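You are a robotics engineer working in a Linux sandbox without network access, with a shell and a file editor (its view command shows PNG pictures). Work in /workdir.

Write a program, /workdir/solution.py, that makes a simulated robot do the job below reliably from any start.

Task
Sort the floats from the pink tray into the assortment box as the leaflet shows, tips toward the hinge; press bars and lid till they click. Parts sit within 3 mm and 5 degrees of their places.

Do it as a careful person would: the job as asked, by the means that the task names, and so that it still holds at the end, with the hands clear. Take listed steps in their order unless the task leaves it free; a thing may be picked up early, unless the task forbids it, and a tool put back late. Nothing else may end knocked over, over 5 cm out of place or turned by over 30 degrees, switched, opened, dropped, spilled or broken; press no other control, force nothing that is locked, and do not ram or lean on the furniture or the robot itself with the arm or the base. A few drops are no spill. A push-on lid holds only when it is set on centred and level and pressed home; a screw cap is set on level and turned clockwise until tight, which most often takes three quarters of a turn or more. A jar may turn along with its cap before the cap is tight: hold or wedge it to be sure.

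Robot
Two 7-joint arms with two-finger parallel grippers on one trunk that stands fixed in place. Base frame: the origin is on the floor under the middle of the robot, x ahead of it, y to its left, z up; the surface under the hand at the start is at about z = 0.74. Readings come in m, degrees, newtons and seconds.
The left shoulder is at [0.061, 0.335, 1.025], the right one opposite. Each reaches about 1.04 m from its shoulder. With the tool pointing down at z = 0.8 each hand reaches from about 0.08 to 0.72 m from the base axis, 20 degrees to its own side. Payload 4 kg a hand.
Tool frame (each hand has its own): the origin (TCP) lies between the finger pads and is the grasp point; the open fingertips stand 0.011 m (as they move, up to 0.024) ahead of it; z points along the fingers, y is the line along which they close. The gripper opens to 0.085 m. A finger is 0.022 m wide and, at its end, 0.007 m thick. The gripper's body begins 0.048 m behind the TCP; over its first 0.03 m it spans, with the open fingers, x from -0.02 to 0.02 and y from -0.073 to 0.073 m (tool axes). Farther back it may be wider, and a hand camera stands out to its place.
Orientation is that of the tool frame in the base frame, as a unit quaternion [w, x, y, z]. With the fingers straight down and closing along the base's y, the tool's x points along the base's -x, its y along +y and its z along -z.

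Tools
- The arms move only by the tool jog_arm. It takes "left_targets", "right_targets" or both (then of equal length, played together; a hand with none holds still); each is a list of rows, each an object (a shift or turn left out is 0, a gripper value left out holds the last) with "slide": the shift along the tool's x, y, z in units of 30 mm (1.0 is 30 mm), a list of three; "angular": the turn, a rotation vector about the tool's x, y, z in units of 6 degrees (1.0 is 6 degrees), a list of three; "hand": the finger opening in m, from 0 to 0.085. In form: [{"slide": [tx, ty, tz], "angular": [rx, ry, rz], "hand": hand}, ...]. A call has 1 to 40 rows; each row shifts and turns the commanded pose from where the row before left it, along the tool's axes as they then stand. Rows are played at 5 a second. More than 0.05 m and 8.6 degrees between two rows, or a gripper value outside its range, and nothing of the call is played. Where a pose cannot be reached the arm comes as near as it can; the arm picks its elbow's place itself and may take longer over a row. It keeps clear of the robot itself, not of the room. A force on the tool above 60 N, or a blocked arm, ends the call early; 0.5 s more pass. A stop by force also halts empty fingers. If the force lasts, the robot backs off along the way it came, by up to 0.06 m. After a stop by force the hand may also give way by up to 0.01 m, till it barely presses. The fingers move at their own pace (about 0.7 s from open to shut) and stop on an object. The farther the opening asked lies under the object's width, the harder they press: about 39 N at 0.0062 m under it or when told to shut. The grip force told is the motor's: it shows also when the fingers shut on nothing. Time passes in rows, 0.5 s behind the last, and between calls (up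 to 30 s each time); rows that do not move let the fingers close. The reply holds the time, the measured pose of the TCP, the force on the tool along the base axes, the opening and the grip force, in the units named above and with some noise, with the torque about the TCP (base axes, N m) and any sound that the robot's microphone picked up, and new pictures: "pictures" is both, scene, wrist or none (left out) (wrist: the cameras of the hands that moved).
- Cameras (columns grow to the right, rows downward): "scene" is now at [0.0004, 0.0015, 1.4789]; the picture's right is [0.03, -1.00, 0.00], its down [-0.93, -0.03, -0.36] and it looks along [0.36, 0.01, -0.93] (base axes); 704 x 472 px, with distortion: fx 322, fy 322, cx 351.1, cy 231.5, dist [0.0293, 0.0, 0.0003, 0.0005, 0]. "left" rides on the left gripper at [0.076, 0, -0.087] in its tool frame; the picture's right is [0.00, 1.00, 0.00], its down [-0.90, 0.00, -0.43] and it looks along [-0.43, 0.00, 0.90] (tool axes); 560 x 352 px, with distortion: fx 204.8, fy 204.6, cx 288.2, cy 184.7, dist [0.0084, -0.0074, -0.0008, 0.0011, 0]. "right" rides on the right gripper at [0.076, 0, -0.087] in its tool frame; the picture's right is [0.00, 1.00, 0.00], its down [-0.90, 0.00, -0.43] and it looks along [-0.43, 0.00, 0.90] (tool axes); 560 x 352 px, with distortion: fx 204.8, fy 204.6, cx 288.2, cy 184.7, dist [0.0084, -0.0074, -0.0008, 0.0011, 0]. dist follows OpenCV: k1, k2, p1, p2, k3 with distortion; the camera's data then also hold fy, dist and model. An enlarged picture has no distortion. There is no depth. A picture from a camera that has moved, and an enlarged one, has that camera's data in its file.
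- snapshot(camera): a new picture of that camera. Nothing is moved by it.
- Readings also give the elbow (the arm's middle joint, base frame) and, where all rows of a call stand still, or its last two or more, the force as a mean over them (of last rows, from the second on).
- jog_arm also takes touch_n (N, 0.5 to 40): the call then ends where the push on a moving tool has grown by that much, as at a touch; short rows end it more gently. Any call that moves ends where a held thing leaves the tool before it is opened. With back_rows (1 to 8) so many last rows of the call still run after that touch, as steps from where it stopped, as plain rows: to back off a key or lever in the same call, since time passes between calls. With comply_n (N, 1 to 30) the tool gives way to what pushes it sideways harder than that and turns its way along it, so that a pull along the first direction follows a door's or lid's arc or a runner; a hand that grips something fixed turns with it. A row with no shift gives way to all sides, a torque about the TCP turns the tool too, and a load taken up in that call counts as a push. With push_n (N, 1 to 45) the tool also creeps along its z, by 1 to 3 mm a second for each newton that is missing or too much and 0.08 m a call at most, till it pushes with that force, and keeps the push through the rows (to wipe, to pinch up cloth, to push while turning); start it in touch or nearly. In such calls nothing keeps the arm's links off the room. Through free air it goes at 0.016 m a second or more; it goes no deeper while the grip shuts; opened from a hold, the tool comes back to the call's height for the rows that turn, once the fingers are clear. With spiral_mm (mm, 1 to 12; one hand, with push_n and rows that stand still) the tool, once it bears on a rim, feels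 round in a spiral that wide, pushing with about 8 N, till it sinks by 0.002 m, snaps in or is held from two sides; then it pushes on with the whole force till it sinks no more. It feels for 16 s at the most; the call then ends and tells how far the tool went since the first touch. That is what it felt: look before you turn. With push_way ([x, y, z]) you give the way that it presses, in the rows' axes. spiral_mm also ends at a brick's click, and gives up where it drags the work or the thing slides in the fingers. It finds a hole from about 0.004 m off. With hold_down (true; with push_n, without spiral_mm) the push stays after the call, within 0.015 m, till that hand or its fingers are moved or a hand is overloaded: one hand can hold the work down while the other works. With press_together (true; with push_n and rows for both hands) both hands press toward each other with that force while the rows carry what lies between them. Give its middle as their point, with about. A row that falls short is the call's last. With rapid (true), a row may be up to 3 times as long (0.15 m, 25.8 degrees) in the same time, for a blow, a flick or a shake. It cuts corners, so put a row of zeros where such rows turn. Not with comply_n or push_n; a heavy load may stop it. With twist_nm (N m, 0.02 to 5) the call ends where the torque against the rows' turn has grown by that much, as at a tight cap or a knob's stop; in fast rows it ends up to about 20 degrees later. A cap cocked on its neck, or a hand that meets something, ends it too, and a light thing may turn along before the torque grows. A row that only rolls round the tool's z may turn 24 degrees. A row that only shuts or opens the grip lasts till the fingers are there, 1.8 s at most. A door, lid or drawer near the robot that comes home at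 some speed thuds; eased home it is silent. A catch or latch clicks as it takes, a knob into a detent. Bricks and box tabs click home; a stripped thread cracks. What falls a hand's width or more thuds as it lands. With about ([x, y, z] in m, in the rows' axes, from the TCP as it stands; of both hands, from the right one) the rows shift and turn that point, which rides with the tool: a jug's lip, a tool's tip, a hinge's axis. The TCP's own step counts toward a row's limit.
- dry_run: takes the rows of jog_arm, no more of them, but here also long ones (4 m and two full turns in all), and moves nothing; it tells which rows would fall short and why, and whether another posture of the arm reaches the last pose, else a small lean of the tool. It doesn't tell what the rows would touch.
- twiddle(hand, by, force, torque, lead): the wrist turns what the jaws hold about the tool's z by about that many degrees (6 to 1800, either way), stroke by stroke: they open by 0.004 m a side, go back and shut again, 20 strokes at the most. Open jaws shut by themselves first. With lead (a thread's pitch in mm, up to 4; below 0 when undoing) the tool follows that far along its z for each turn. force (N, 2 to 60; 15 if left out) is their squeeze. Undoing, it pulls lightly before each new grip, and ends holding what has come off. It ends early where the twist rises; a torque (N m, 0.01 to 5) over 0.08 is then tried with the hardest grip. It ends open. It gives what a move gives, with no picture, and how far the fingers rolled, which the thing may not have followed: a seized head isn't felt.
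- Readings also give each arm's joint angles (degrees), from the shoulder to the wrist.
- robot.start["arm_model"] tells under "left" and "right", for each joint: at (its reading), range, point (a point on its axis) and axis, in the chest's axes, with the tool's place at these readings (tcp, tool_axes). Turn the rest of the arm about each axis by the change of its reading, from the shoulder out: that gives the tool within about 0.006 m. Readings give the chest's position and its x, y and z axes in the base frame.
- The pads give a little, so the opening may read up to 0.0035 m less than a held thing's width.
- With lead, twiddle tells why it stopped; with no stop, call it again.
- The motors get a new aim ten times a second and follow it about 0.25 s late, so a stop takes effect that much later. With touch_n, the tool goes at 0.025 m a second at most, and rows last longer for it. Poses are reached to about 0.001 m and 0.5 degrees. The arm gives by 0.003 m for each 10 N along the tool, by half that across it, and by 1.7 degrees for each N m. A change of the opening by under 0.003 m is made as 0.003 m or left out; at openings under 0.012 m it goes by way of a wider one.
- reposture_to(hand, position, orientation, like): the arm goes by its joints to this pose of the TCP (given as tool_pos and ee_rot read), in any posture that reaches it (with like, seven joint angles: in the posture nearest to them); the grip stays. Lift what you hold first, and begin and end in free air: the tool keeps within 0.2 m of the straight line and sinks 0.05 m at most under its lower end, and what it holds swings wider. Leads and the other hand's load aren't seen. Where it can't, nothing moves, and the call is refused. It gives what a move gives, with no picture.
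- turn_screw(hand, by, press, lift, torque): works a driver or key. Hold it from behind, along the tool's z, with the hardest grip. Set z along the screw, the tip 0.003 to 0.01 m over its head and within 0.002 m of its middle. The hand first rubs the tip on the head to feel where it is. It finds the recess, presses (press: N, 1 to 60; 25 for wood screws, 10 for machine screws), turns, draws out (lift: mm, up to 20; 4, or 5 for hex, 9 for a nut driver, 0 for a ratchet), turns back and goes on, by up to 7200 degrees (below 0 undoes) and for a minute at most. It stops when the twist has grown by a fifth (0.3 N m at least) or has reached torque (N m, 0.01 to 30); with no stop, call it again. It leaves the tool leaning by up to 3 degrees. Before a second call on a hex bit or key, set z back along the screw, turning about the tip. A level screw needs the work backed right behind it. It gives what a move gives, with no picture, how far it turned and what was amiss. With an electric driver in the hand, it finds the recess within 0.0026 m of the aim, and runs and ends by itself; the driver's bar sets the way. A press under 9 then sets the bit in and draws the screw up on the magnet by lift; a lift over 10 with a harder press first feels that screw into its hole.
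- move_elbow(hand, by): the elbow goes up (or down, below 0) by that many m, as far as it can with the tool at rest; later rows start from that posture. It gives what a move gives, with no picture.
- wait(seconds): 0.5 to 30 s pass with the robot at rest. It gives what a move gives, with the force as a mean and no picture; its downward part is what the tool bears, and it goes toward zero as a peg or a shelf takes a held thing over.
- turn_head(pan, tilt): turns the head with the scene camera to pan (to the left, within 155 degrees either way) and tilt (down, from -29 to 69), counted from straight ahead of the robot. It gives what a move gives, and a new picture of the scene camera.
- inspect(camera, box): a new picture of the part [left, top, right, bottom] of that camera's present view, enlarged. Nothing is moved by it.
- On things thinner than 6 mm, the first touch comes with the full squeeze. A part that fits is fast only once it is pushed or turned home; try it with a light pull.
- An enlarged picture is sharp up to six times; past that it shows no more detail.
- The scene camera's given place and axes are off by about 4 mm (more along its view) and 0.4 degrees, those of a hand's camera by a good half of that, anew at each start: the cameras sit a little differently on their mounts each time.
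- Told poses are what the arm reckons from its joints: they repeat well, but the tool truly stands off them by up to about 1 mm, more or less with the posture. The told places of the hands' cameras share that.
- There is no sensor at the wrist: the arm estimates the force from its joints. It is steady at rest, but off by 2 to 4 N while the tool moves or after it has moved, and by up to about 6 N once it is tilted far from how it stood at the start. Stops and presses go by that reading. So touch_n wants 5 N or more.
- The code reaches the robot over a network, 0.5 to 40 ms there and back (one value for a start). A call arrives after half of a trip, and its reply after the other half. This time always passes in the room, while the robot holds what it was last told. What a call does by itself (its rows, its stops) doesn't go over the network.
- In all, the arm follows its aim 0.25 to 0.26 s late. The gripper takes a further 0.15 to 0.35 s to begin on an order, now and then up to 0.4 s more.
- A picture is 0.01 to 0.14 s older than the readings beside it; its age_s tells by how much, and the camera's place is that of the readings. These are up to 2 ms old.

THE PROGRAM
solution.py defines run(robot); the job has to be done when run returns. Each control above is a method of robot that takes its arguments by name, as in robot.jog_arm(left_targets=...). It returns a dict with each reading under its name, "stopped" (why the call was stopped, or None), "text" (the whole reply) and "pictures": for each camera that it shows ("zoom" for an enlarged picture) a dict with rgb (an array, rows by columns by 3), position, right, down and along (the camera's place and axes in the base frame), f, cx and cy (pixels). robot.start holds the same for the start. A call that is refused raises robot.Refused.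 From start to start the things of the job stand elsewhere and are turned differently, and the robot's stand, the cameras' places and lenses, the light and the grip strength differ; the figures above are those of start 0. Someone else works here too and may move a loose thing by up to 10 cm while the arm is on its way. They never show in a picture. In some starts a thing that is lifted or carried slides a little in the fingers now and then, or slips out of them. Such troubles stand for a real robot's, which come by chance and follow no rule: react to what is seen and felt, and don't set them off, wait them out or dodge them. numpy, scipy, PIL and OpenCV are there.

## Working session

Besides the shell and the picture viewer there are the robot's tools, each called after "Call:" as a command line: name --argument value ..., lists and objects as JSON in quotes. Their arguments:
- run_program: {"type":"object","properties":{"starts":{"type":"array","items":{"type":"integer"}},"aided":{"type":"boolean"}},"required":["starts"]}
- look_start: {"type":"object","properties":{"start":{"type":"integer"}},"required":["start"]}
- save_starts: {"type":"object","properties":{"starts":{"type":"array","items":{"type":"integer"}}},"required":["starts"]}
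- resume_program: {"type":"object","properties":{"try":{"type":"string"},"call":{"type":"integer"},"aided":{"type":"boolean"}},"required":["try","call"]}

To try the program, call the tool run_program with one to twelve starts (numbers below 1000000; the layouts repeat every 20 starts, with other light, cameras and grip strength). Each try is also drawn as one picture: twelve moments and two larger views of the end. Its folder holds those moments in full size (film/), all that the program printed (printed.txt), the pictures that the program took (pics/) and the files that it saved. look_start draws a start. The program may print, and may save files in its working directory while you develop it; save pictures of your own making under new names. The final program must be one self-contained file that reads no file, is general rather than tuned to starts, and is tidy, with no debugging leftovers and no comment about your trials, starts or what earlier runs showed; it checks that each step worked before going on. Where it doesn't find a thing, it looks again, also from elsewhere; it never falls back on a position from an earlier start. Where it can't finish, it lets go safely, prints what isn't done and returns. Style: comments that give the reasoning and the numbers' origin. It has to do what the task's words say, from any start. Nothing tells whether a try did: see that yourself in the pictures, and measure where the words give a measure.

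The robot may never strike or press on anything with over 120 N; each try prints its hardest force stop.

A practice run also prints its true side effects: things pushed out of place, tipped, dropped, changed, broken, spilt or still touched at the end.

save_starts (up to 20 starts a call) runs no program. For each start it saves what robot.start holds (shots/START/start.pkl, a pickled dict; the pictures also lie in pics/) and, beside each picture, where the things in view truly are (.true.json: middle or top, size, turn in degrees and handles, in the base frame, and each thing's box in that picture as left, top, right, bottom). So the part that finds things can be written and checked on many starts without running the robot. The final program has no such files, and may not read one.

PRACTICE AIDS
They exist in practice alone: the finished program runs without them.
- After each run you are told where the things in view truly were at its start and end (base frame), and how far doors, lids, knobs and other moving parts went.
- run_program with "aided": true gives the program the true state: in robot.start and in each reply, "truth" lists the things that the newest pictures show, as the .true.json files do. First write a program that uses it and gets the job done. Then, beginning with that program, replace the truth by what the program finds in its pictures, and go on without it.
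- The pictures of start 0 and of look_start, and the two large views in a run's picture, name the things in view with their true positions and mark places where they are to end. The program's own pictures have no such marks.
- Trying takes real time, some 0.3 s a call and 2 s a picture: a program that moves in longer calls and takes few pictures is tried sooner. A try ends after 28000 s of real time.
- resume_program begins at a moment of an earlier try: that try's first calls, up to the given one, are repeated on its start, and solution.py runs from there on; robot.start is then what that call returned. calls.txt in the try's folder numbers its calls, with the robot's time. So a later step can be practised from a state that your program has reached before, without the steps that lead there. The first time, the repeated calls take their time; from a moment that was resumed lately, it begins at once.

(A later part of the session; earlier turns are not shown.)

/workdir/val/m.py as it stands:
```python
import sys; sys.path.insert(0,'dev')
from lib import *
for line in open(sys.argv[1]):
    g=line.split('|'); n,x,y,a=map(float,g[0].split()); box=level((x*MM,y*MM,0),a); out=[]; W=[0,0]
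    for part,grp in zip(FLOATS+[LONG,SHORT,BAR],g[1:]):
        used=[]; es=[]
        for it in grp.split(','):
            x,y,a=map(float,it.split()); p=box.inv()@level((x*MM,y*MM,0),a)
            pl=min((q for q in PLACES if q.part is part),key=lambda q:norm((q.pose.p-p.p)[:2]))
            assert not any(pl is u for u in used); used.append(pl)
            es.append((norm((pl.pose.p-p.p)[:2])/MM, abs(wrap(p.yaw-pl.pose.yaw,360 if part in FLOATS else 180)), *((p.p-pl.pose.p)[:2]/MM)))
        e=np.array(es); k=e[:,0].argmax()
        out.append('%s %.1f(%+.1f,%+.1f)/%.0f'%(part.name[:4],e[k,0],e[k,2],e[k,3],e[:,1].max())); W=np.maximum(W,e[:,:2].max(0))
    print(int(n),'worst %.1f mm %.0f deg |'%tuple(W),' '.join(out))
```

View /workdir/val/035_end.png

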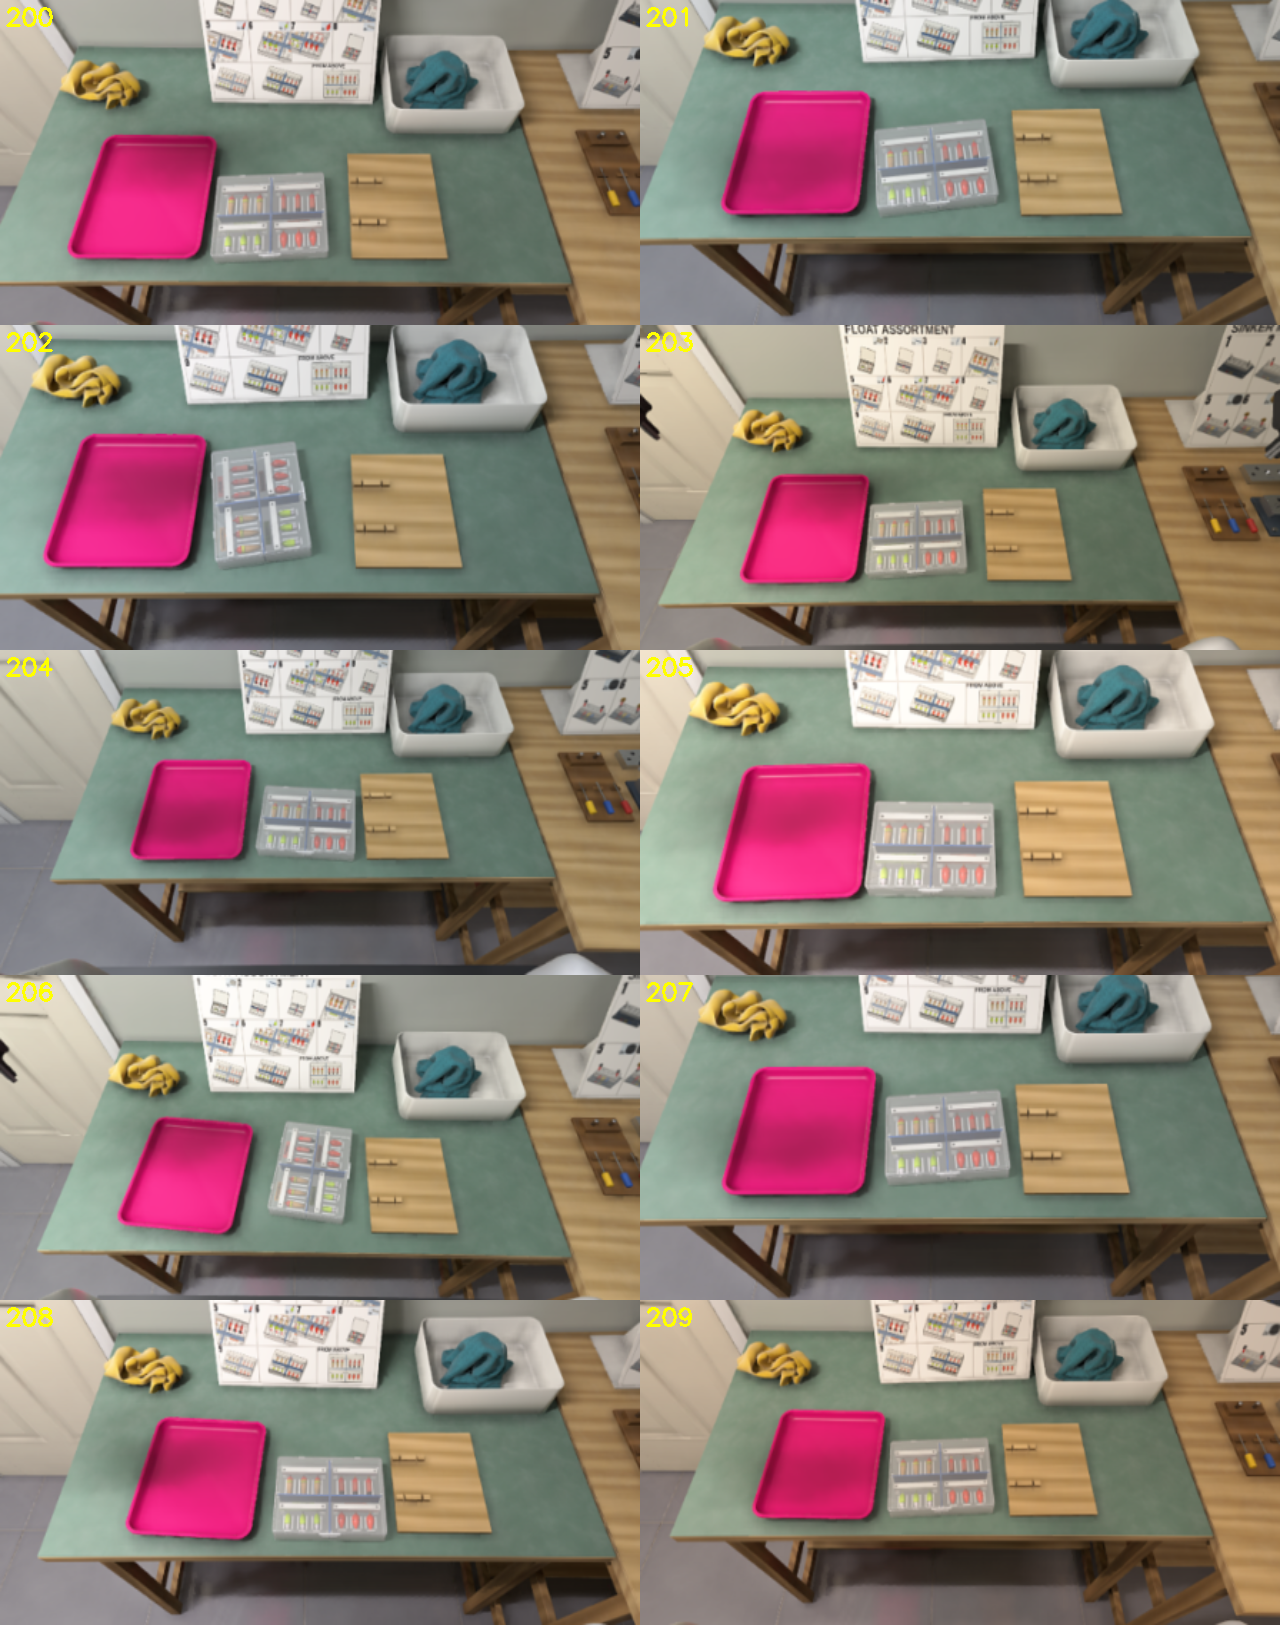

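Call:
run_program --starts '[210,211,212,213,214,215,216,217,218,219]'

```text
start 210: the program ran to its end; ended at 1194 s after 682 calls; force stops 0; side effects: none; picture: runs/036_start210/film.png
truly, at the start (base frame, m): assortment box middle [0.456, 0.007, 0.757], turned -5.0 degrees; big wooden float middle [0.558, 0.181, 0.751], turned -9.0 degrees; big wooden float middle [0.562, 0.291, 0.751], turned 10.0 degrees; big wooden float middle [0.385, 0.187, 0.751], turned -171.0 degrees; big pink float middle [0.559, 0.236, 0.75], turned 168.0 degrees; big pink float middle [0.564, 0.346, 0.75], turned -9.0 degrees; big pink float middle [0.388, 0.243, 0.75], turned 5.0 degrees; big lime float middle [0.478, 0.349, 0.751], turned 175.0 degrees; big lime float middle [0.39, 0.297, 0.751], turned 176.0 degrees; big lime float middle [0.391, 0.353, 0.751], turned -18.0 degrees; big orange float middle [0.474, 0.294, 0.753], turned -5.0 degrees; big orange float middle [0.47, 0.185, 0.753], turned -15.0 degrees; big orange float middle [0.472, 0.239, 0.753], turned 12.0 degrees; long divider middle [0.472, -0.195, 0.761], turned 0.0 degrees; short divider middle [0.472, -0.235, 0.761], turned 0.0 degrees; keeper bar middle [0.462, -0.49, 0.746], turned 170.0 degrees
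truly, at the end (base frame, m): assortment box middle [0.46, 0.012, 0.757], turned -6.0 degrees; big wooden float middle [0.438, 0.053, 0.75], turned 84.0 degrees; big wooden float middle [0.374, 0.059, 0.75], turned 84.0 degrees; big wooden float middle [0.406, 0.056, 0.75], turned 84.0 degrees; big pink float middle [0.491, 0.046, 0.749], turned 84.0 degrees; big pink float middle [0.523, 0.043, 0.749], turned 83.0 degrees; big pink float middle [0.554, 0.039, 0.749], turned 84.0 degrees; big lime float middle [0.398, -0.025, 0.75], turned 84.0 degrees; big lime float middle [0.428, -0.03, 0.75], turned 84.0 degrees; big lime float middle [0.366, -0.022, 0.75], turned 84.0 degrees; big orange float middle [0.482, -0.033, 0.752], turned 83.0 degrees; big orange float middle [0.513, -0.037, 0.752], turned 84.0 degrees; big orange float middle [0.545, -0.04, 0.752], turned 84.0 degrees; long divider middle [0.46, 0.012, 0.756], turned -6.0 degrees; short divider middle [0.46, 0.012, 0.756], turned 84.0 degrees; keeper bar middle [0.525, 0.067, 0.763], turned 174.0 degrees
Trying again: the short divider has slipped from the fingers.
The box is filled and shut.

start 211: the program ran to its end; ended at 1313 s after 769 calls; force stops 0; side effects: none; picture: runs/036_start211/film.png
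truly, at the start (base frame, m): assortment box middle [0.326, 0.073, 0.757], turned -84.0 degrees; big wooden float middle [0.475, 0.281, 0.751], turned -8.0 degrees; big wooden float middle [0.477, 0.391, 0.751], turned 12.0 degrees; big wooden float middle [0.302, 0.284, 0.751], turned -170.0 degrees; big pink float middle [0.475, 0.336, 0.75], turned 169.0 degrees; big pink float middle [0.478, 0.446, 0.75], turned -8.0 degrees; big pink float middle [0.304, 0.339, 0.75], turned 6.0 degrees; big lime float middle [0.392, 0.447, 0.751], turned 176.0 degrees; big lime float middle [0.305, 0.394, 0.751], turned 177.0 degrees; big lime float middle [0.305, 0.449, 0.751], turned -17.0 degrees; big orange float middle [0.389, 0.392, 0.753], turned -4.0 degrees; big orange float middle [0.387, 0.283, 0.753], turned -14.0 degrees; big orange float middle [0.404, 0.336, 0.753], turned 40.0 degrees; long divider middle [0.372, -0.095, 0.761], turned 0.0 degrees; short divider middle [0.372, -0.135, 0.761], turned 0.0 degrees; keeper bar middle [0.309, -0.323, 0.746], turned 158.0 degrees
truly, at the end (base frame, m): assortment box middle [0.329, 0.077, 0.757], turned -83.0 degrees; big wooden float middle [0.361, 0.14, 0.75], turned 8.0 degrees; big wooden float middle [0.358, 0.171, 0.75], turned 7.0 degrees; big wooden float middle [0.365, 0.109, 0.75], turned 9.0 degrees; big pink float middle [0.37, 0.055, 0.749], turned 8.0 degrees; big pink float middle [0.374, 0.024, 0.749], turned 8.0 degrees; big pink float middle [0.378, -0.007, 0.749], turned 8.0 degrees; big lime float middle [0.278, 0.13, 0.75], turned 6.0 degrees; big lime float middle [0.282, 0.098, 0.75], turned 9.0 degrees; big lime float middle [0.275, 0.162, 0.75], turned 8.0 degrees; big orange float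 middle [0.292, 0.046, 0.752], turned 8.0 degrees; big orange float middle [0.298, -0.017, 0.752], turned 6.0 degrees; big orange float middle [0.293, 0.015, 0.752], turned 10.0 degrees; long divider middle [0.329, 0.078, 0.756], turned 97.0 degrees; short divider middle [0.329, 0.077, 0.756], turned 7.0 degrees; keeper bar middle [0.398, 0.027, 0.763], turned 97.0 degrees
Trying again: the short divider has slipped from the fingers.
Trying again: the short divider does not go down into its place.
Trying again: the keeper bar has slipped from the fingers.
The box is filled and shut.

start 212: the program ran to its end; ended at 988 s after 573 calls; force stops 0; side effects: none; picture: runs/036_start212/film.png
truly, at the start (base frame, m): assortment box middle [0.453, -0.001, 0.757], turned -88.0 degrees; big wooden float middle [0.573, 0.183, 0.751], turned -7.0 degrees; big wooden float middle [0.573, 0.293, 0.751], turned 13.0 degrees; big wooden float middle [0.4, 0.183, 0.751], turned -169.0 degrees; big pink float middle [0.573, 0.238, 0.75], turned 170.0 degrees; big pink float middle [0.573, 0.348, 0.75], turned -7.0 degrees; big pink float middle [0.401, 0.238, 0.75], turned 7.0 degrees; big lime float middle [0.488, 0.348, 0.751], turned 177.0 degrees; big lime float middle [0.402, 0.293, 0.751], turned 178.0 degrees; big lime float middle [0.4, 0.348, 0.751], turned -16.0 degrees; big orange float middle [0.485, 0.293, 0.753], turned -3.0 degrees; big orange float middle [0.485, 0.183, 0.753], turned -13.0 degrees; big orange float middle [0.485, 0.237, 0.753], turned 14.0 degrees; long divider middle [0.472, -0.195, 0.761], turned 0.0 degrees; short divider middle [0.472, -0.235, 0.761], turned 0.0 degrees; keeper bar middle [0.459, -0.415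, 0.746], turned -163.0 degrees
truly, at the end (base frame, m): assortment box middle [0.455, 0.001, 0.757], turned -88.0 degrees; big wooden float middle [0.493, 0.06, 0.75], turned 3.0 degrees; big wooden float middle [0.492, 0.093, 0.75], turned 2.0 degrees; big wooden float middle [0.495, 0.029, 0.75], turned 3.0 degrees; big pink float middle [0.493, -0.024, 0.749], turned 2.0 degrees; big pink float middle [0.495, -0.056, 0.749], turned 2.0 degrees; big pink float middle [0.496, -0.088, 0.749], turned 2.0 degrees; big lime float middle [0.409, 0.058, 0.75], turned 2.0 degrees; big lime float middle [0.411, 0.027, 0.75], turned 2.0 degrees; big lime float middle [0.409, 0.09, 0.75], turned 2.0 degrees; big orange float middle [0.414, -0.026, 0.752], turned 1.0 degrees; big orange float middle [0.415, -0.057, 0.752], turned 1.0 degrees; big orange float middle [0.416, -0.088, 0.752], turned 4.0 degrees; long divider middle [0.456, 0.002, 0.756], turned 92.0 degrees; short divider middle [0.456, 0.002, 0.756], turned 2.0 degrees; keeper bar middle [0.516, 0.062, 0.763], turned 91.0 degrees
The box is filled and shut.

start 213: the program ran to its end; ended at 1056 s after 603 calls; force stops 0; side effects: none; picture: runs/036_start213/film.png
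truly, at the start (base frame, m): assortment box middle [0.485, 0.049, 0.757], turned -2.0 degrees; big wooden float middle [0.623, 0.233, 0.751], turned -7.0 degrees; big wooden float middle [0.623, 0.343, 0.751], turned 13.0 degrees; big wooden float middle [0.45, 0.233, 0.751], turned -169.0 degrees; big pink float middle [0.623, 0.288, 0.75], turned 170.0 degrees; big pink float middle [0.623, 0.398, 0.75], turned -7.0 degrees; big pink float middle [0.451, 0.288, 0.75], turned 7.0 degrees; big lime float middle [0.538, 0.398, 0.751], turned 177.0 degrees; big lime float middle [0.452, 0.343, 0.751], turned 178.0 degrees; big lime float middle [0.45, 0.398, 0.751], turned -16.0 degrees; big orange float middle [0.535, 0.343, 0.753], turned -3.0 degrees; big orange float middle [0.535, 0.233, 0.753], turned -13.0 degrees; big orange float middle [0.507, 0.297, 0.753], turned -82.0 degrees; long divider middle [0.522, -0.145, 0.761], turned 0.0 degrees; short divider middle [0.522, -0.185, 0.761], turned 0.0 degrees; keeper bar middle [0.4, -0.322, 0.754], turned 87.0 degrees
truly, at the end (base frame, m): assortment box middle [0.486, 0.055, 0.757], turned -2.0 degrees; big wooden float middle [0.461, 0.094, 0.75], turned 88.0 degrees; big wooden float middle [0.397, 0.096, 0.75], turned 88.0 degrees; big wooden float middle [0.43, 0.095, 0.75], turned 89.0 degrees; big pink float middle [0.514, 0.091, 0.749], turned 88.0 degrees; big pink float middle [0.546, 0.091, 0.749], turned 88.0 degrees; big pink float middle [0.577, 0.088, 0.749], turned 87.0 degrees; big lime float middle [0.426, 0.015, 0.75], turned 86.0 degrees; big lime float middle [0.457, 0.011, 0.75], turned 88.0 degrees; big lime float middle [0.395, 0.013, 0.75], turned 89.0 degrees; big orange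 float middle [0.572, 0.01, 0.752], turned 90.0 degrees; big orange float middle [0.543, 0.01, 0.752], turned 87.0 degrees; big orange float middle [0.511, 0.012, 0.752], turned 87.0 degrees; long divider middle [0.485, 0.055, 0.756], turned -2.0 degrees; short divider middle [0.485, 0.055, 0.756], turned 88.0 degrees; keeper bar middle [0.426, 0.032, 0.763], turned -2.0 degrees
The box is filled and shut.

start 214: the program ran to its end; ended at 1146 s after 701 calls; force stops 0; side effects: none; picture: runs/036_start214/film.png
truly, at the start (base frame, m): assortment box middle [0.331, 0.045, 0.757], turned -89.0 degrees; big wooden float middle [0.473, 0.232, 0.751], turned -7.0 degrees; big wooden float middle [0.473, 0.343, 0.751], turned 13.0 degrees; big wooden float middle [0.301, 0.232, 0.751], turned -169.0 degrees; big pink float middle [0.473, 0.288, 0.75], turned 170.0 degrees; big pink float middle [0.473, 0.397, 0.75], turned -7.0 degrees; big pink float middle [0.301, 0.288, 0.75], turned 7.0 degrees; big lime float middle [0.388, 0.397, 0.751], turned 177.0 degrees; big lime float middle [0.302, 0.342, 0.751], turned 178.0 degrees; big lime float middle [0.3, 0.398, 0.751], turned -16.0 degrees; big orange float middle [0.385, 0.343, 0.753], turned -3.0 degrees; big orange float middle [0.385, 0.233, 0.753], turned -13.0 degrees; big orange float middle [0.385, 0.287, 0.753], turned 14.0 degrees; long divider middle [0.372, -0.145, 0.761], turned 0.0 degrees; short divider middle [0.372, -0.185, 0.761], turned 0.0 degrees; keeper bar middle [0.261, -0.353, 0.746], turned 161.0 degrees
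truly, at the end (base frame, m): assortment box middle [0.334, 0.051, 0.757], turned -89.0 degrees; big wooden float middle [0.373, 0.11, 0.75], turned 2.0 degrees; big wooden float middle [0.372, 0.141, 0.75], turned 2.0 degrees; big wooden float middle [0.372, 0.078, 0.75], turned 0.0 degrees; big pink float middle [0.373, -0.008, 0.749], turned 2.0 degrees; big pink float middle [0.372, 0.024, 0.749], turned 0.0 degrees; big pink float middle [0.373, -0.039, 0.749], turned 0.0 degrees; big lime float middle [0.29, 0.108, 0.75], turned 2.0 degrees; big lime float middle [0.289, 0.077, 0.75], turned 2.0 degrees; big lime float middle [0.288, 0.14, 0.75], turned 1.0 degrees; big orange float middle [0.292, 0.024, 0.752], turned 1.0 degrees; big orange float middle [0.293, -0.008, 0.752], turned 1.0 degrees; big orange float middle [0.292, -0.039, 0.752], turned 2.0 degrees; long divider middle [0.335, 0.051, 0.756], turned 91.0 degrees; short divider middle [0.334, 0.051, 0.756], turned 1.0 degrees; keeper bar middle [0.31, -0.008, 0.763], turned 91.0 degrees
Trying again: the short divider does not go down into its place.
The box is filled and shut.

start 215: the program ran to its end; ended at 1136 s after 659 calls; force stops 0; side effects: none; picture: runs/036_start215/film.png
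truly, at the start (base frame, m): assortment box middle [0.536, -0.012, 0.757], turned -17.0 degrees; big wooden float middle [0.623, 0.183, 0.751], turned -7.0 degrees; big wooden float middle [0.623, 0.293, 0.751], turned 13.0 degrees; big wooden float middle [0.45, 0.183, 0.751], turned -169.0 degrees; big pink float middle [0.623, 0.238, 0.75], turned 170.0 degrees; big pink float middle [0.623, 0.348, 0.75], turned -7.0 degrees; big pink float middle [0.451, 0.238, 0.75], turned 7.0 degrees; big lime float middle [0.538, 0.348, 0.751], turned 177.0 degrees; big lime float middle [0.452, 0.293, 0.751], turned 178.0 degrees; big lime float middle [0.45, 0.348, 0.751], turned -16.0 degrees; big orange float middle [0.503, 0.286, 0.753], turned 85.0 degrees; big orange float middle [0.535, 0.183, 0.753], turned -13.0 degrees; big orange float middle [0.535, 0.237, 0.753], turned 14.0 degrees; long divider middle [0.522, -0.195, 0.761], turned 0.0 degrees; short divider middle [0.522, -0.235, 0.761], turned 0.0 degrees; keeper bar middle [0.529, -0.392, 0.75], turned -161.0 degrees
truly, at the end (base frame, m): assortment box middle [0.544, -0.011, 0.757], turned -16.0 degrees; big wooden float middle [0.529, 0.034, 0.75], turned 74.0 degrees; big wooden float middle [0.469, 0.051, 0.75], turned 74.0 degrees; big wooden float middle [0.499, 0.043, 0.75], turned 73.0 degrees; big pink float middle [0.58, 0.018, 0.749], turned 73.0 degrees; big pink float middle [0.611, 0.008, 0.749], turned 74.0 degrees; big pink float middle [0.641, -0.001, 0.749], turned 73.0 degrees; big lime float middle [0.476, -0.036, 0.75], turned 72.0 degrees; big lime float middle [0.505, -0.046, 0.75], turned 74.0 degrees; big lime float middle [0.444, -0.029, 0.75], turned 74.0 degrees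; big orange float middle [0.557, -0.059, 0.752], turned 76.0 degrees; big orange float middle [0.617, -0.077, 0.752], turned 75.0 degrees; big orange float middle [0.587, -0.069, 0.752], turned 75.0 degrees; long divider middle [0.543, -0.011, 0.756], turned -16.0 degrees; short divider middle [0.544, -0.01, 0.756], turned 74.0 degrees; keeper bar middle [0.481, -0.019, 0.763], turned 164.0 degrees
The box is filled and shut.

start 216: the program ran to its end; ended at 1131 s after 686 calls; force stops 0; side effects: none; picture: runs/036_start216/film.png
truly, at the start (base frame, m): assortment box middle [0.43, 0.029, 0.757], turned -83.0 degrees; big wooden float middle [0.573, 0.233, 0.751], turned -7.0 degrees; big wooden float middle [0.573, 0.343, 0.751], turned 13.0 degrees; big wooden float middle [0.4, 0.233, 0.751], turned -169.0 degrees; big pink float middle [0.573, 0.288, 0.75], turned 170.0 degrees; big pink float middle [0.573, 0.398, 0.75], turned -7.0 degrees; big pink float middle [0.401, 0.288, 0.75], turned 7.0 degrees; big lime float middle [0.488, 0.398, 0.751], turned 177.0 degrees; big lime float middle [0.402, 0.343, 0.751], turned 178.0 degrees; big lime float middle [0.4, 0.398, 0.751], turned -16.0 degrees; big orange float middle [0.501, 0.339, 0.753], turned -106.0 degrees; big orange float middle [0.485, 0.233, 0.753], turned -13.0 degrees; big orange float middle [0.485, 0.287, 0.753], turned 14.0 degrees; long divider middle [0.472, -0.145, 0.761], turned 0.0 degrees; short divider middle [0.472, -0.185, 0.761], turned 0.0 degrees; keeper bar middle [0.449, -0.35, 0.746], turned -169.0 degrees
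truly, at the end (base frame, m): assortment box middle [0.434, 0.031, 0.757], turned -83.0 degrees; big wooden float middle [0.469, 0.064, 0.75], turned 7.0 degrees; big wooden float middle [0.462, 0.125, 0.75], turned 6.0 degrees; big wooden float middle [0.465, 0.094, 0.75], turned 7.0 degrees; big pink float middle [0.474, 0.009, 0.749], turned 7.0 degrees; big pink float middle [0.479, -0.023, 0.749], turned 7.0 degrees; big pink float middle [0.481, -0.054, 0.749], turned 7.0 degrees; big lime float middle [0.383, 0.084, 0.75], turned 8.0 degrees; big lime float middle [0.388, 0.052, 0.75], turned 7.0 degrees; big lime float middle [0.378, 0.115, 0.75], turned 6.0 degrees; big orange float middle [0.395, -0.001, 0.752], turned 5.0 degrees; big orange float middle [0.402, -0.062, 0.752], turned 7.0 degrees; big orange float middle [0.398, -0.032, 0.752], turned 6.0 degrees; long divider middle [0.434, 0.032, 0.756], turned 97.0 degrees; short divider middle [0.434, 0.032, 0.756], turned 7.0 degrees; keeper bar middle [0.488, 0.097, 0.763], turned 97.0 degrees
Trying again: the long divider has slipped from the fingers.
Trying again: the long divider does not go down into its place.
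Trying again: the long divider has slipped from the fingers.
The box is filled and shut.

start 217: the program ran to its end; ended at 1052 s after 613 calls; force stops 0; side effects: none; picture: runs/036_start217/film.png
truly, at the start (base frame, m): assortment box middle [0.451, 0.044, 0.757], turned -87.0 degrees; big wooden float middle [0.573, 0.233, 0.751], turned -7.0 degrees; big wooden float middle [0.573, 0.343, 0.751], turned 13.0 degrees; big wooden float middle [0.4, 0.233, 0.751], turned -169.0 degrees; big pink float middle [0.573, 0.288, 0.75], turned 170.0 degrees; big pink float middle [0.573, 0.398, 0.75], turned -7.0 degrees; big pink float middle [0.401, 0.288, 0.75], turned 7.0 degrees; big lime float middle [0.488, 0.398, 0.751], turned 177.0 degrees; big lime float middle [0.402, 0.343, 0.751], turned 178.0 degrees; big lime float middle [0.4, 0.398, 0.751], turned -16.0 degrees; big orange float middle [0.485, 0.343, 0.753], turned -3.0 degrees; big orange float middle [0.485, 0.233, 0.753], turned -13.0 degrees; big orange float middle [0.485, 0.287, 0.753], turned 14.0 degrees; long divider middle [0.472, -0.145, 0.761], turned 0.0 degrees; short divider middle [0.472, -0.185, 0.761], turned 0.0 degrees; keeper bar middle [0.377, -0.424, 0.746], turned 83.0 degrees
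truly, at the end (base frame, m): assortment box middle [0.455, 0.05, 0.757], turned -87.0 degrees; big wooden float middle [0.49, 0.11, 0.75], turned 4.0 degrees; big wooden float middle [0.489, 0.141, 0.75], turned 3.0 degrees; big wooden float middle [0.492, 0.079, 0.75], turned 4.0 degrees; big pink float middle [0.494, 0.024, 0.749], turned 4.0 degrees; big pink float middle [0.496, -0.007, 0.749], turned 4.0 degrees; big pink float middle [0.498, -0.038, 0.749], turned 4.0 degrees; big lime float middle [0.407, 0.105, 0.75], turned 3.0 degrees; big lime float middle [0.409, 0.074, 0.75], turned 4.0 degrees; big lime float middle [0.405, 0.137, 0.75], turned 4.0 degrees; big orange float middle [0.414, 0.021, 0.752], turned 3.0 degrees; big orange float middle [0.418, -0.043, 0.752], turned 1.0 degrees; big orange float middle [0.414, -0.01, 0.752], turned 3.0 degrees; long divider middle [0.455, 0.05, 0.756], turned -87.0 degrees; short divider middle [0.455, 0.05, 0.756], turned 3.0 degrees; keeper bar middle [0.513, 0.112, 0.763], turned -87.0 degrees
Trying again: the fingers have not caught the orange float.
The box is filled and shut.

start 218: the program ran to its end; ended at 1034 s after 618 calls; force stops 0; side effects: none; picture: runs/036_start218/film.png
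truly, at the start (base frame, m): assortment box middle [0.361, -0.006, 0.757], turned -89.0 degrees; big wooden float middle [0.523, 0.183, 0.751], turned -7.0 degrees; big wooden float middle [0.523, 0.293, 0.751], turned 13.0 degrees; big wooden float middle [0.35, 0.183, 0.751], turned -169.0 degrees; big pink float middle [0.523, 0.238, 0.75], turned 170.0 degrees; big pink float middle [0.523, 0.348, 0.75], turned -7.0 degrees; big pink float middle [0.351, 0.238, 0.75], turned 7.0 degrees; big lime float middle [0.438, 0.348, 0.751], turned 177.0 degrees; big lime float middle [0.352, 0.293, 0.751], turned 178.0 degrees; big lime float middle [0.35, 0.348, 0.751], turned -16.0 degrees; big orange float middle [0.435, 0.293, 0.753], turned -3.0 degrees; big orange float middle [0.435, 0.183, 0.753], turned -13.0 degrees; big orange float middle [0.453, 0.238, 0.753], turned 108.0 degrees; long divider middle [0.42, -0.191, 0.761], turned 1.0 degrees; short divider middle [0.42, -0.231, 0.761], turned 1.0 degrees; keeper bar middle [0.524, -0.431, 0.746], turned -154.0 degrees
truly, at the end (base frame, m): assortment box middle [0.362, -0.005, 0.757], turned -89.0 degrees; big wooden float middle [0.401, 0.023, 0.75], turned 1.0 degrees; big wooden float middle [0.399, 0.086, 0.75], turned 2.0 degrees; big wooden float middle [0.4, 0.054, 0.75], turned 1.0 degrees; big pink float middle [0.4, -0.031, 0.749], turned 0.0 degrees; big pink float middle [0.401, -0.095, 0.749], turned 1.0 degrees; big pink float middle [0.4, -0.064, 0.749], turned 0.0 degrees; big lime float middle [0.317, 0.052, 0.75], turned 1.0 degrees; big lime float middle [0.318, 0.021, 0.75], turned 2.0 degrees; big lime float middle [0.317, 0.084, 0.75], turned 2.0 degrees; big orange float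 middle [0.32, -0.064, 0.752], turned -1.0 degrees; big orange float middle [0.32, -0.096, 0.752], turned 2.0 degrees; big orange float middle [0.319, -0.033, 0.752], turned 1.0 degrees; long divider middle [0.362, -0.005, 0.756], turned 91.0 degrees; short divider middle [0.363, -0.005, 0.756], turned 1.0 degrees; keeper bar middle [0.337, -0.064, 0.763], turned -89.0 degrees
Trying again: the keeper bar is no longer where it was.
The box is filled and shut.

start 219: the program ran to its end; ended at 1850 s after 1093 calls; force stops 0; side effects: none; picture: runs/036_start219/film.png
truly, at the start (base frame, m): assortment box middle [0.468, 0.029, 0.757], turned 17.0 degrees; big wooden float middle [0.573, 0.232, 0.751], turned -7.0 degrees; big wooden float middle [0.573, 0.343, 0.751], turned 13.0 degrees; big wooden float middle [0.401, 0.232, 0.751], turned -169.0 degrees; big pink float middle [0.573, 0.288, 0.75], turned 170.0 degrees; big pink float middle [0.573, 0.397, 0.75], turned -7.0 degrees; big pink float middle [0.401, 0.288, 0.75], turned 7.0 degrees; big lime float middle [0.488, 0.397, 0.751], turned 177.0 degrees; big lime float middle [0.402, 0.342, 0.751], turned 178.0 degrees; big lime float middle [0.4, 0.398, 0.751], turned -16.0 degrees; big orange float middle [0.499, 0.342, 0.753], turned -122.0 degrees; big orange float middle [0.485, 0.233, 0.753], turned -13.0 degrees; big orange float middle [0.485, 0.287, 0.753], turned 14.0 degrees; long divider middle [0.476, -0.138, 0.761], turned -3.0 degrees; short divider middle [0.475, -0.178, 0.761], turned -3.0 degrees; keeper bar middle [0.41, -0.21, 0.754], turned -6.0 degrees
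truly, at the end (base frame, m): assortment box middle [0.47, 0.032, 0.757], turned 15.0 degrees; big wooden float middle [0.432, 0.064, 0.75], turned 108.0 degrees; big wooden float middle [0.372, 0.047, 0.75], turned 105.0 degrees; big wooden float middle [0.402, 0.055, 0.75], turned 106.0 degrees; big pink float middle [0.486, 0.076, 0.749], turned 105.0 degrees; big pink float middle [0.516, 0.084, 0.749], turned 106.0 degrees; big pink float middle [0.547, 0.092, 0.749], turned 105.0 degrees; big lime float middle [0.425, -0.023, 0.75], turned 104.0 degrees; big lime float middle [0.455, -0.016, 0.75], turned 106.0 degrees; big lime float middle [0.394, -0.033, 0.75], turned 104.0 degrees; big orange float middle [0.567, 0.015, 0.752], turned 105.0 degrees; big orange float middle [0.506, 0.0, 0.752], turned 108.0 degrees; big orange float middle [0.537, 0.007, 0.752], turned 103.0 degrees; long divider middle [0.47, 0.033, 0.756], turned -165.0 degrees; short divider middle [0.47, 0.033, 0.756], turned -75.0 degrees; keeper bar middle [0.42, -0.007, 0.763], turned -165.0 degrees
Trying again: the short divider has slipped from the fingers.
Trying again: the short divider does not go down into its place.
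Trying again: the short divider does not go down into its place.
Trying again: the short divider does not go down into its place.
Trying again: the short divider does not go down into its place.
Trying again: the short divider has slipped from the fingers.
Trying again: the fingers have not caught the short divider.
Trying again: the fingers have not caught the short divider.
Trying again: the keeper bar is no longer where it was.
The box is filled and shut.
```

```bash
cd /workdir; md5sum solution.py; cp solution.py old/solution_validated_035_036.py; cat > val/036.txt <<'EOF'
210 460 12 -6 | 438 53 84, 374 59 84, 406 56 84 | 491 46 84, 523 43 83, 554 39 84 | 398 -25 84, 428 -30 84, 366 -22 84 | 482 -33 83, 513 -37 84, 545 -40 84 | 460 12 -6 | 460 12 84 | 525 67 174
211 329 77 -83 | 361 140 8, 358 171 7, 365 109 9 | 370 55 8, 374 24 8, 378 -7 8 | 278 130 6, 282 98 9, 275 162 8 | 292 46 8, 298 -17 6, 293 15 10 | 329 78 97 | 329 77 7 | 398 27 97
212 455 1 -88 | 493 60 3, 492 93 2, 495 29 3 | 493 -24 2, 495 -56 2, 496 -88 2 | 409 58 2, 411 27 2, 409 90 2 | 414 -26 1, 415 -57 1, 416 -88 4 | 456 2 92 | 456 2 2 | 516 62 91
213 486 55 -2 | 461 94 88, 397 96 88, 430 95 89 | 514 91 88, 546 91 88, 577 88 87 | 426 15 86, 457 11 88, 395 13 89 | 572 10 90, 543 10 87, 511 12 87 | 485 55 -2 | 485 55 88 | 426 32 -2
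214 334 51 -89 | 373 110 2, 372 141 2, 372 78 0 | 373 -8 2, 372 24 0, 373 -39 0 | 290 108 2, 289 77 2, 288 140 1 | 292 24 1, 293 -8 1, 292 -39 2 | 335 51 91 | 334 51 1 | 310 -8 91
215 544 -11 -16 | 529 34 74, 469 51 74, 499 43 73 | 580 18 73, 611 8 74, 641 -1 73 | 476 -36 72, 505 -46 74, 444 -29 74 | 557 -59 76, 617 -77 75, 587 -69 75 | 543 -11 -16 | 544 -10 74 | 481 -19 164
216 434 31 -83 | 469 64 7, 462 125 6, 465 94 7 | 474 9 7, 479 -23 7, 481 -54 7 | 383 84 8, 388 52 7, 378 115 6 | 395 -1 5, 402 -62 7, 398 -32 6 | 434 32 97 | 434 32 7 | 488 97 97
217 455 50 -87 | 490 110 4, 489 141 3, 492 79 4 | 494 24 4, 496 -7 4, 498 -38 4 | 407 105 3, 409 74 4, 405 137 4 | 414 21 3, 418 -43 1, 414 -10 3 | 455 50 -87 | 455 50 3 | 513 112 -87
218 362 -5 -89 | 401 23 1, 399 86 2, 400 54 1 | 400 -31 0, 401 -95 1, 400 -64 0 | 317 52 1, 318 21 2, 317 84 2 | 320 -64 -1, 320 -96 2, 319 -33 1 | 362 -5 91 | 363 -5 1 | 337 -64 -89
219 470 32 15 | 432 64 108, 372 47 105, 402 55 106 | 486 76 105, 516 84 106, 547 92 105 | 425 -23 104, 455 -16 106, 394 -33 104 | 567 15 105, 506 0 108, 537 7 103 | 470 33 -165 | 470 33 -75 | 420 -7 -165
EOF
python3 val/m.py val/036.txt
python3 - <<'EOF'
import cv2,glob,numpy as np
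ims=[]
for r in sorted(glob.glob('/workdir/runs/036_*')):
    im=cv2.imread(sorted(glob.glob(r+'/film/*'))[-1]); h,w=im.shape[:2]
    c=cv2.resize(im[int(h*.17):int(h*.7),int(w*.15):int(w*.85)],(640,325)); cv2.putText(c,r[-3:],(5,25),0,.8,(0,255,255),2); ims.append(c)
cv2.imwrite('/workdir/val/036_end.png',np.vstack([np.hstack(ims[i:i+2]) for i in range(0,10,2)]))
EOF
cat dev/hook.py; cat dm.py
```

```text
7ee4a2f136070f16bdff54ffa3fde4e8  solution.py
210 worst 1.5 mm 1 deg | wood 0.8(-0.7,-0.5)/0 pink 1.4(+0.9,-1.1)/1 lime 1.5(-0.7,-1.3)/0 oran 0.6(-0.2,+0.6)/1 long 0.0(+0.0,+0.0)/0 shor 0.0(+0.0,+0.0)/0 keep 0.8(+0.6,+0.4)/0
211 worst 2.6 mm 3 deg | wood 2.0(-0.0,+2.0)/2 pink 0.7(-0.4,+0.6)/1 lime 1.3(-1.2,+0.6)/2 oran 2.6(-0.5,+2.5)/3 long 1.0(-1.0,+0.1)/0 shor 0.0(+0.0,+0.0)/0 keep 1.4(-0.2,+1.3)/0
212 worst 2.8 mm 2 deg | wood 2.8(+0.2,+2.7)/1 pink 0.8(-0.4,-0.7)/0 lime 1.2(-0.8,+0.9)/0 oran 2.4(-2.2,+0.9)/2 long 1.4(-1.0,+1.0)/0 shor 1.4(-1.0,+1.0)/0 keep 2.1(-0.6,+2.0)/1
213 worst 2.5 mm 2 deg | wood 0.9(+0.9,-0.2)/1 pink 1.6(+0.0,-1.6)/1 lime 1.8(-0.3,+1.7)/2 oran 2.5(-2.2,+1.0)/2 long 1.0(-1.0,-0.0)/0 shor 1.0(-1.0,-0.0)/0 keep 1.0(-0.9,+0.4)/0
214 worst 1.8 mm 1 deg | wood 1.8(-0.1,+1.8)/1 pink 1.4(+1.4,+0.2)/1 lime 1.0(+0.5,+0.8)/1 oran 1.0(+0.0,+1.0)/1 long 1.0(+0.0,+1.0)/0 shor 0.0(+0.0,+0.0)/0 keep 0.5(+0.3,+0.4)/0
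215 worst 1.8 mm 2 deg | wood 1.3(+0.1,+1.3)/1 pink 1.6(+0.7,-1.5)/1 lime 1.8(-1.4,-1.1)/2 oran 1.4(-1.4,-0.3)/2 long 1.0(-1.0,-0.3)/0 shor 1.0(-0.3,+1.0)/0 keep 0.4(-0.1,+0.4)/0
216 worst 1.8 mm 2 deg | wood 1.8(-1.7,+0.6)/1 pink 1.5(+0.3,-1.5)/0 lime 1.6(-0.4,-1.5)/1 oran 1.3(-1.3,-0.1)/2 long 1.0(-1.0,+0.1)/0 shor 1.0(-1.0,+0.1)/0 keep 0.9(-0.7,+0.6)/0
217 worst 1.7 mm 2 deg | wood 0.8(+0.7,+0.5)/1 pink 1.3(+1.3,-0.2)/1 lime 1.6(+0.3,-1.6)/1 oran 1.7(+1.2,+1.2)/2 long 0.0(+0.0,+0.0)/0 shor 0.0(+0.0,+0.0)/0 keep 0.6(-0.6,+0.1)/0
218 worst 1.6 mm 2 deg | wood 1.4(-0.6,+1.3)/1 pink 1.6(+1.4,-0.8)/1 lime 0.5(+0.5,-0.2)/1 oran 0.8(+0.5,-0.6)/2 long 0.0(+0.0,+0.0)/0 shor 1.0(+0.0,+1.0)/0 keep 0.7(+0.3,-0.6)/0
219 worst 3.0 mm 3 deg | wood 3.0(-1.7,+2.5)/3 pink 0.6(-0.4,+0.5)/1 lime 2.4(+0.5,+2.3)/1 oran 2.8(-0.3,+2.8)/3 long 1.0(+0.3,+1.0)/0 shor 1.0(+0.3,+1.0)/0 keep 0.7(-0.1,+0.7)/0


import pickle as _pk, sys as _sys, time as _time, builtins as _b
_n=[0]; _truth=[None]; _J=[None]; _log=open('log.txt','w',buffering=1); _t0=_time.time()
def print(*a,**k):
    _b.print(*a,file=_log)
    if str(a[0]).startswith(('Trying','Giving','Not done','The ')): _b.print(*a)
np.set_printoptions(suppress=True,precision=1,linewidth=170)
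def P(p): return '(%s|%s)'%(' '.join('%.1f'%v for v in p.p/MM),' '.join('%.1f'%v for v in rotvec(p.R)))
def T(t): return '%s%s %s %.2f'%(t.part.name if t.part else 'box','' if getattr(t.part,'fallen',1) else '*',P(t.pose),t.score)
def dump(name,view,**kw):
    _n[0]+=1; name='v%03d_%s'%(_n[0],name); view.name=name
    d=dict(png=cv2.imencode('.png',view.rgb.clip(0,255).astype(np.uint8))[1],told=(view.pose.p,view.pose.R),pose=(view.pose.p,view.pose.R),focal=view.focal,centre=view.centre,truth=_truth[0])
    if hasattr(view,'tool'): kw['tool']=view.tool
    if _J[0].bench.box: kw['box']=_J[0].bench.box
    for k,v in kw.items(): d[k]=('P',v.p,v.R) if isinstance(v,Pose) else v
    _pk.dump(d,open(name+'.pkl','wb')); print('  view',name)
_calls=[0]
class _R:
    def __init__(s,r): s.r=r; s.start=r.start; s.Refused=r.Refused
    def __getattr__(s,k):
        def f(**a):
            _calls[0]+=1; r=getattr(s.r,k)(**a)
            if r.get('truth') and r.get('pictures'): _truth[0]=r['truth']
            if k=='inspect' and a['camera']=='scene': dump('scene',View(r['pictures']['zoom']))
            if k=='move_elbow': print('   elbow',r[a['hand']+'_joint angles'],r[a['hand']+'_tool_pos'],r['t'])
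            return r
        return f
_jog=Arm.jog
def _j(self,rows,**o):
    try: return _jog(self,rows,**o)
    finally:
        r=self.reply
        print('   jog#%d'%_calls[0],self.side[0],len(rows),o or '','t%.0f'%r['t'],self.pose.p/MM,'y%.0f'%self.pose.yaw,'w%.1f'%(self.width/MM),'g%.0f'%self.read('finger_force'),'F',self.read('contact_force'),'j',self.joints[[0,1,2,6]].astype(int),(r.get('stopped') or '').replace('the force on the tool changed by as much as was asked; the commanded pose now lies on the row\'s line, as far along as the tool got','touch'),r.get('heard') or '')
Arm.jog=_j
_look=Arm.look
def _l(self,pts):
    v=_look(self,pts); dump(_sys._getframe(1).f_code.co_name,v,held=self.held if self.part else None,part=self.part and self.part.name,width=self.width); return v
Arm.look=_l
def _wrap(owner,name,after,before=None):
    f=owner[name] if isinstance(owner,dict) else getattr(owner,name)
    def g(*a,**k):
        s=before(*a) if before else None
        r=f(*a,**k)
        if after: after(r,s,*a)
        return r
    if isinstance(owner,dict): owner[name]=g
    else: setattr(owner,name,g)
def _true(t):
    c=[q for q in _truth[0] or [] if (t.part.name if t.part else 'box') in q['name']]
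    if not c: return ''
    q=min(c,key=lambda q:norm(np.array(q['centre'])-t.pose.p)); return 'err %s %.0f'%((t.pose.p-q['centre'])/MM,wrap(t.pose.yaw-q['yaw'],180))
def _fit(r,s,*a):
    c=_sys._getframe(2).f_code.co_name
    if c in('pick','measure_load'): print('  fit',c,T(r),'d',P(a[2].inv()@r.pose),_true(r))
    if c=='check_side':
        e=a[2].inv()@r.pose; x=''
        if _truth[0] and any(r.part.name in q['name'] for q in _truth[0]) and any('box' in q['name'] for q in _truth[0]):
            b=[q for q in _truth[0] if 'box' in q['name']][0]; q=min([q for q in _truth[0] if r.part.name in q['name']],key=lambda q:norm(np.array(q['centre'])-r.pose.p))
            x='true '+P((level((*b['centre'][:2],FLOOR),_J[0].bench.box.yaw)@_J[0].bench.box.inv()@a[2]).inv()@level(q['centre'],q['yaw']))
        print('   chk',r.part.name,P(e),'%.2f'%r.score,x)
_wrap(Float,'fit',_fit); _wrap(Block,'fit',_fit)
_wrap(globals(),'fit_box',lambda r,s,*a:print('  fit_box',T(r),_true(r)))
_wrap(globals(),'find_tray',lambda r,s,*a:print('  tray',r and P(r)))
_wrap(Arm,'calibrate',lambda r,s,a:print('  calib',a.side,'%.2f'%r[0],P(MOUNT.inv()@r[1])))
_wrap(Bench,'note',lambda r,s,b,things,*a:[print('   seen','+' if any(t is q for q in r) else '-',T(t),_true(t)) for t in things if t.score>.42])
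_wrap(Bench,'plan_grasp',lambda r,s,b,a,t,*x:_sys._getframe(2).f_code.co_name=='pick' and print('  grasp',r and (P(r.tool),round(r.opening/MM),r.firm,round(r.cost,1))))
_wrap(Bench,'plan_drag',lambda r,s,*a:print('  dragplan',r and (P(r[0]),r[1]/MM)))
_wrap(Job,'press',lambda r,s,*a:print('  press',r[0],'%.1f'%(r[1]/MM)))
_wrap(Job,'measure_load',lambda r,s,j,a:print('  load',P(a.held),'change',P(s.inv()@a.held)),lambda j,a:a.held)
for _k in ('install','close_lid','return_tray','draw_tray','clear_tray','hand_over','put_back','find_box','insert','check_box','drag'):
    _wrap(Job,_k,None,lambda j,*a,_k=_k:print('==' if _k in('install','close_lid','return_tray') else ' -',_k,*[('%d %s'%(PLACES.index(x),x.part.name) if isinstance(x,Place) else x/MM if isinstance(x,np.ndarray) else '') for x in a],'#%d real %.0f'%(_calls[0],_time.time()-_t0)))
_init=Job.__init__
def _i(self,robot): _J[0]=self; _init(self,_R(robot))
Job.__init__=_i
_finish=Job.finish
def _f(self):
    _finish(self)
    r=self.robot.snapshot(camera='scene')
    if r.get('truth'): _pk.dump(r['truth'],open('end.pkl','wb'))
Job.finish=_f
import sys,re,glob,numpy as np
for r in sorted(sum([glob.glob('runs/'+a+'*') for a in sys.argv[1:]],[])):
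    t=open(r+'/log.txt').read()
    for p in re.split(r'^(?===)',t,flags=re.M)[1:]:
        h=p.split('\n')[0].split()
        if h[1]!='install' or h[4]!='divider' or '- insert' not in p: continue
        ins=p.split('- insert')[-1].split('put_back')[0]
        if 'load (' not in ins: continue
        b=re.findall(r'fit_box box \((\S+) (\S+) \S+\|\S+ \S+ (\S+)\) (\S+) (.*)',ins)[-1]; yaw=np.radians(float(b[2])); R=np.array([[np.cos(yaw),np.sin(yaw)],[-np.sin(yaw),np.cos(yaw)]])
        q=[np.array(m.split(),float) for m in re.findall(r"touch_n': 6\} t\d+ \[(.*?)\] y\S+ w\S+ g[1-9]\d",ins)]
        q=[a for a in q if np.hypot(*(a-q[0])[:2])<5]
        if len(q)>3: print(r[5:],h[3],b[3],re.sub(' +',' ',b[4]),re.search(r'change (.*)',ins).group(1),'\n    ',' '.join('(%.1f %.1f %.0f)'%(*(R@(a-q[1])[:2]),a[2]-742.8) for a in q[1:]))
```

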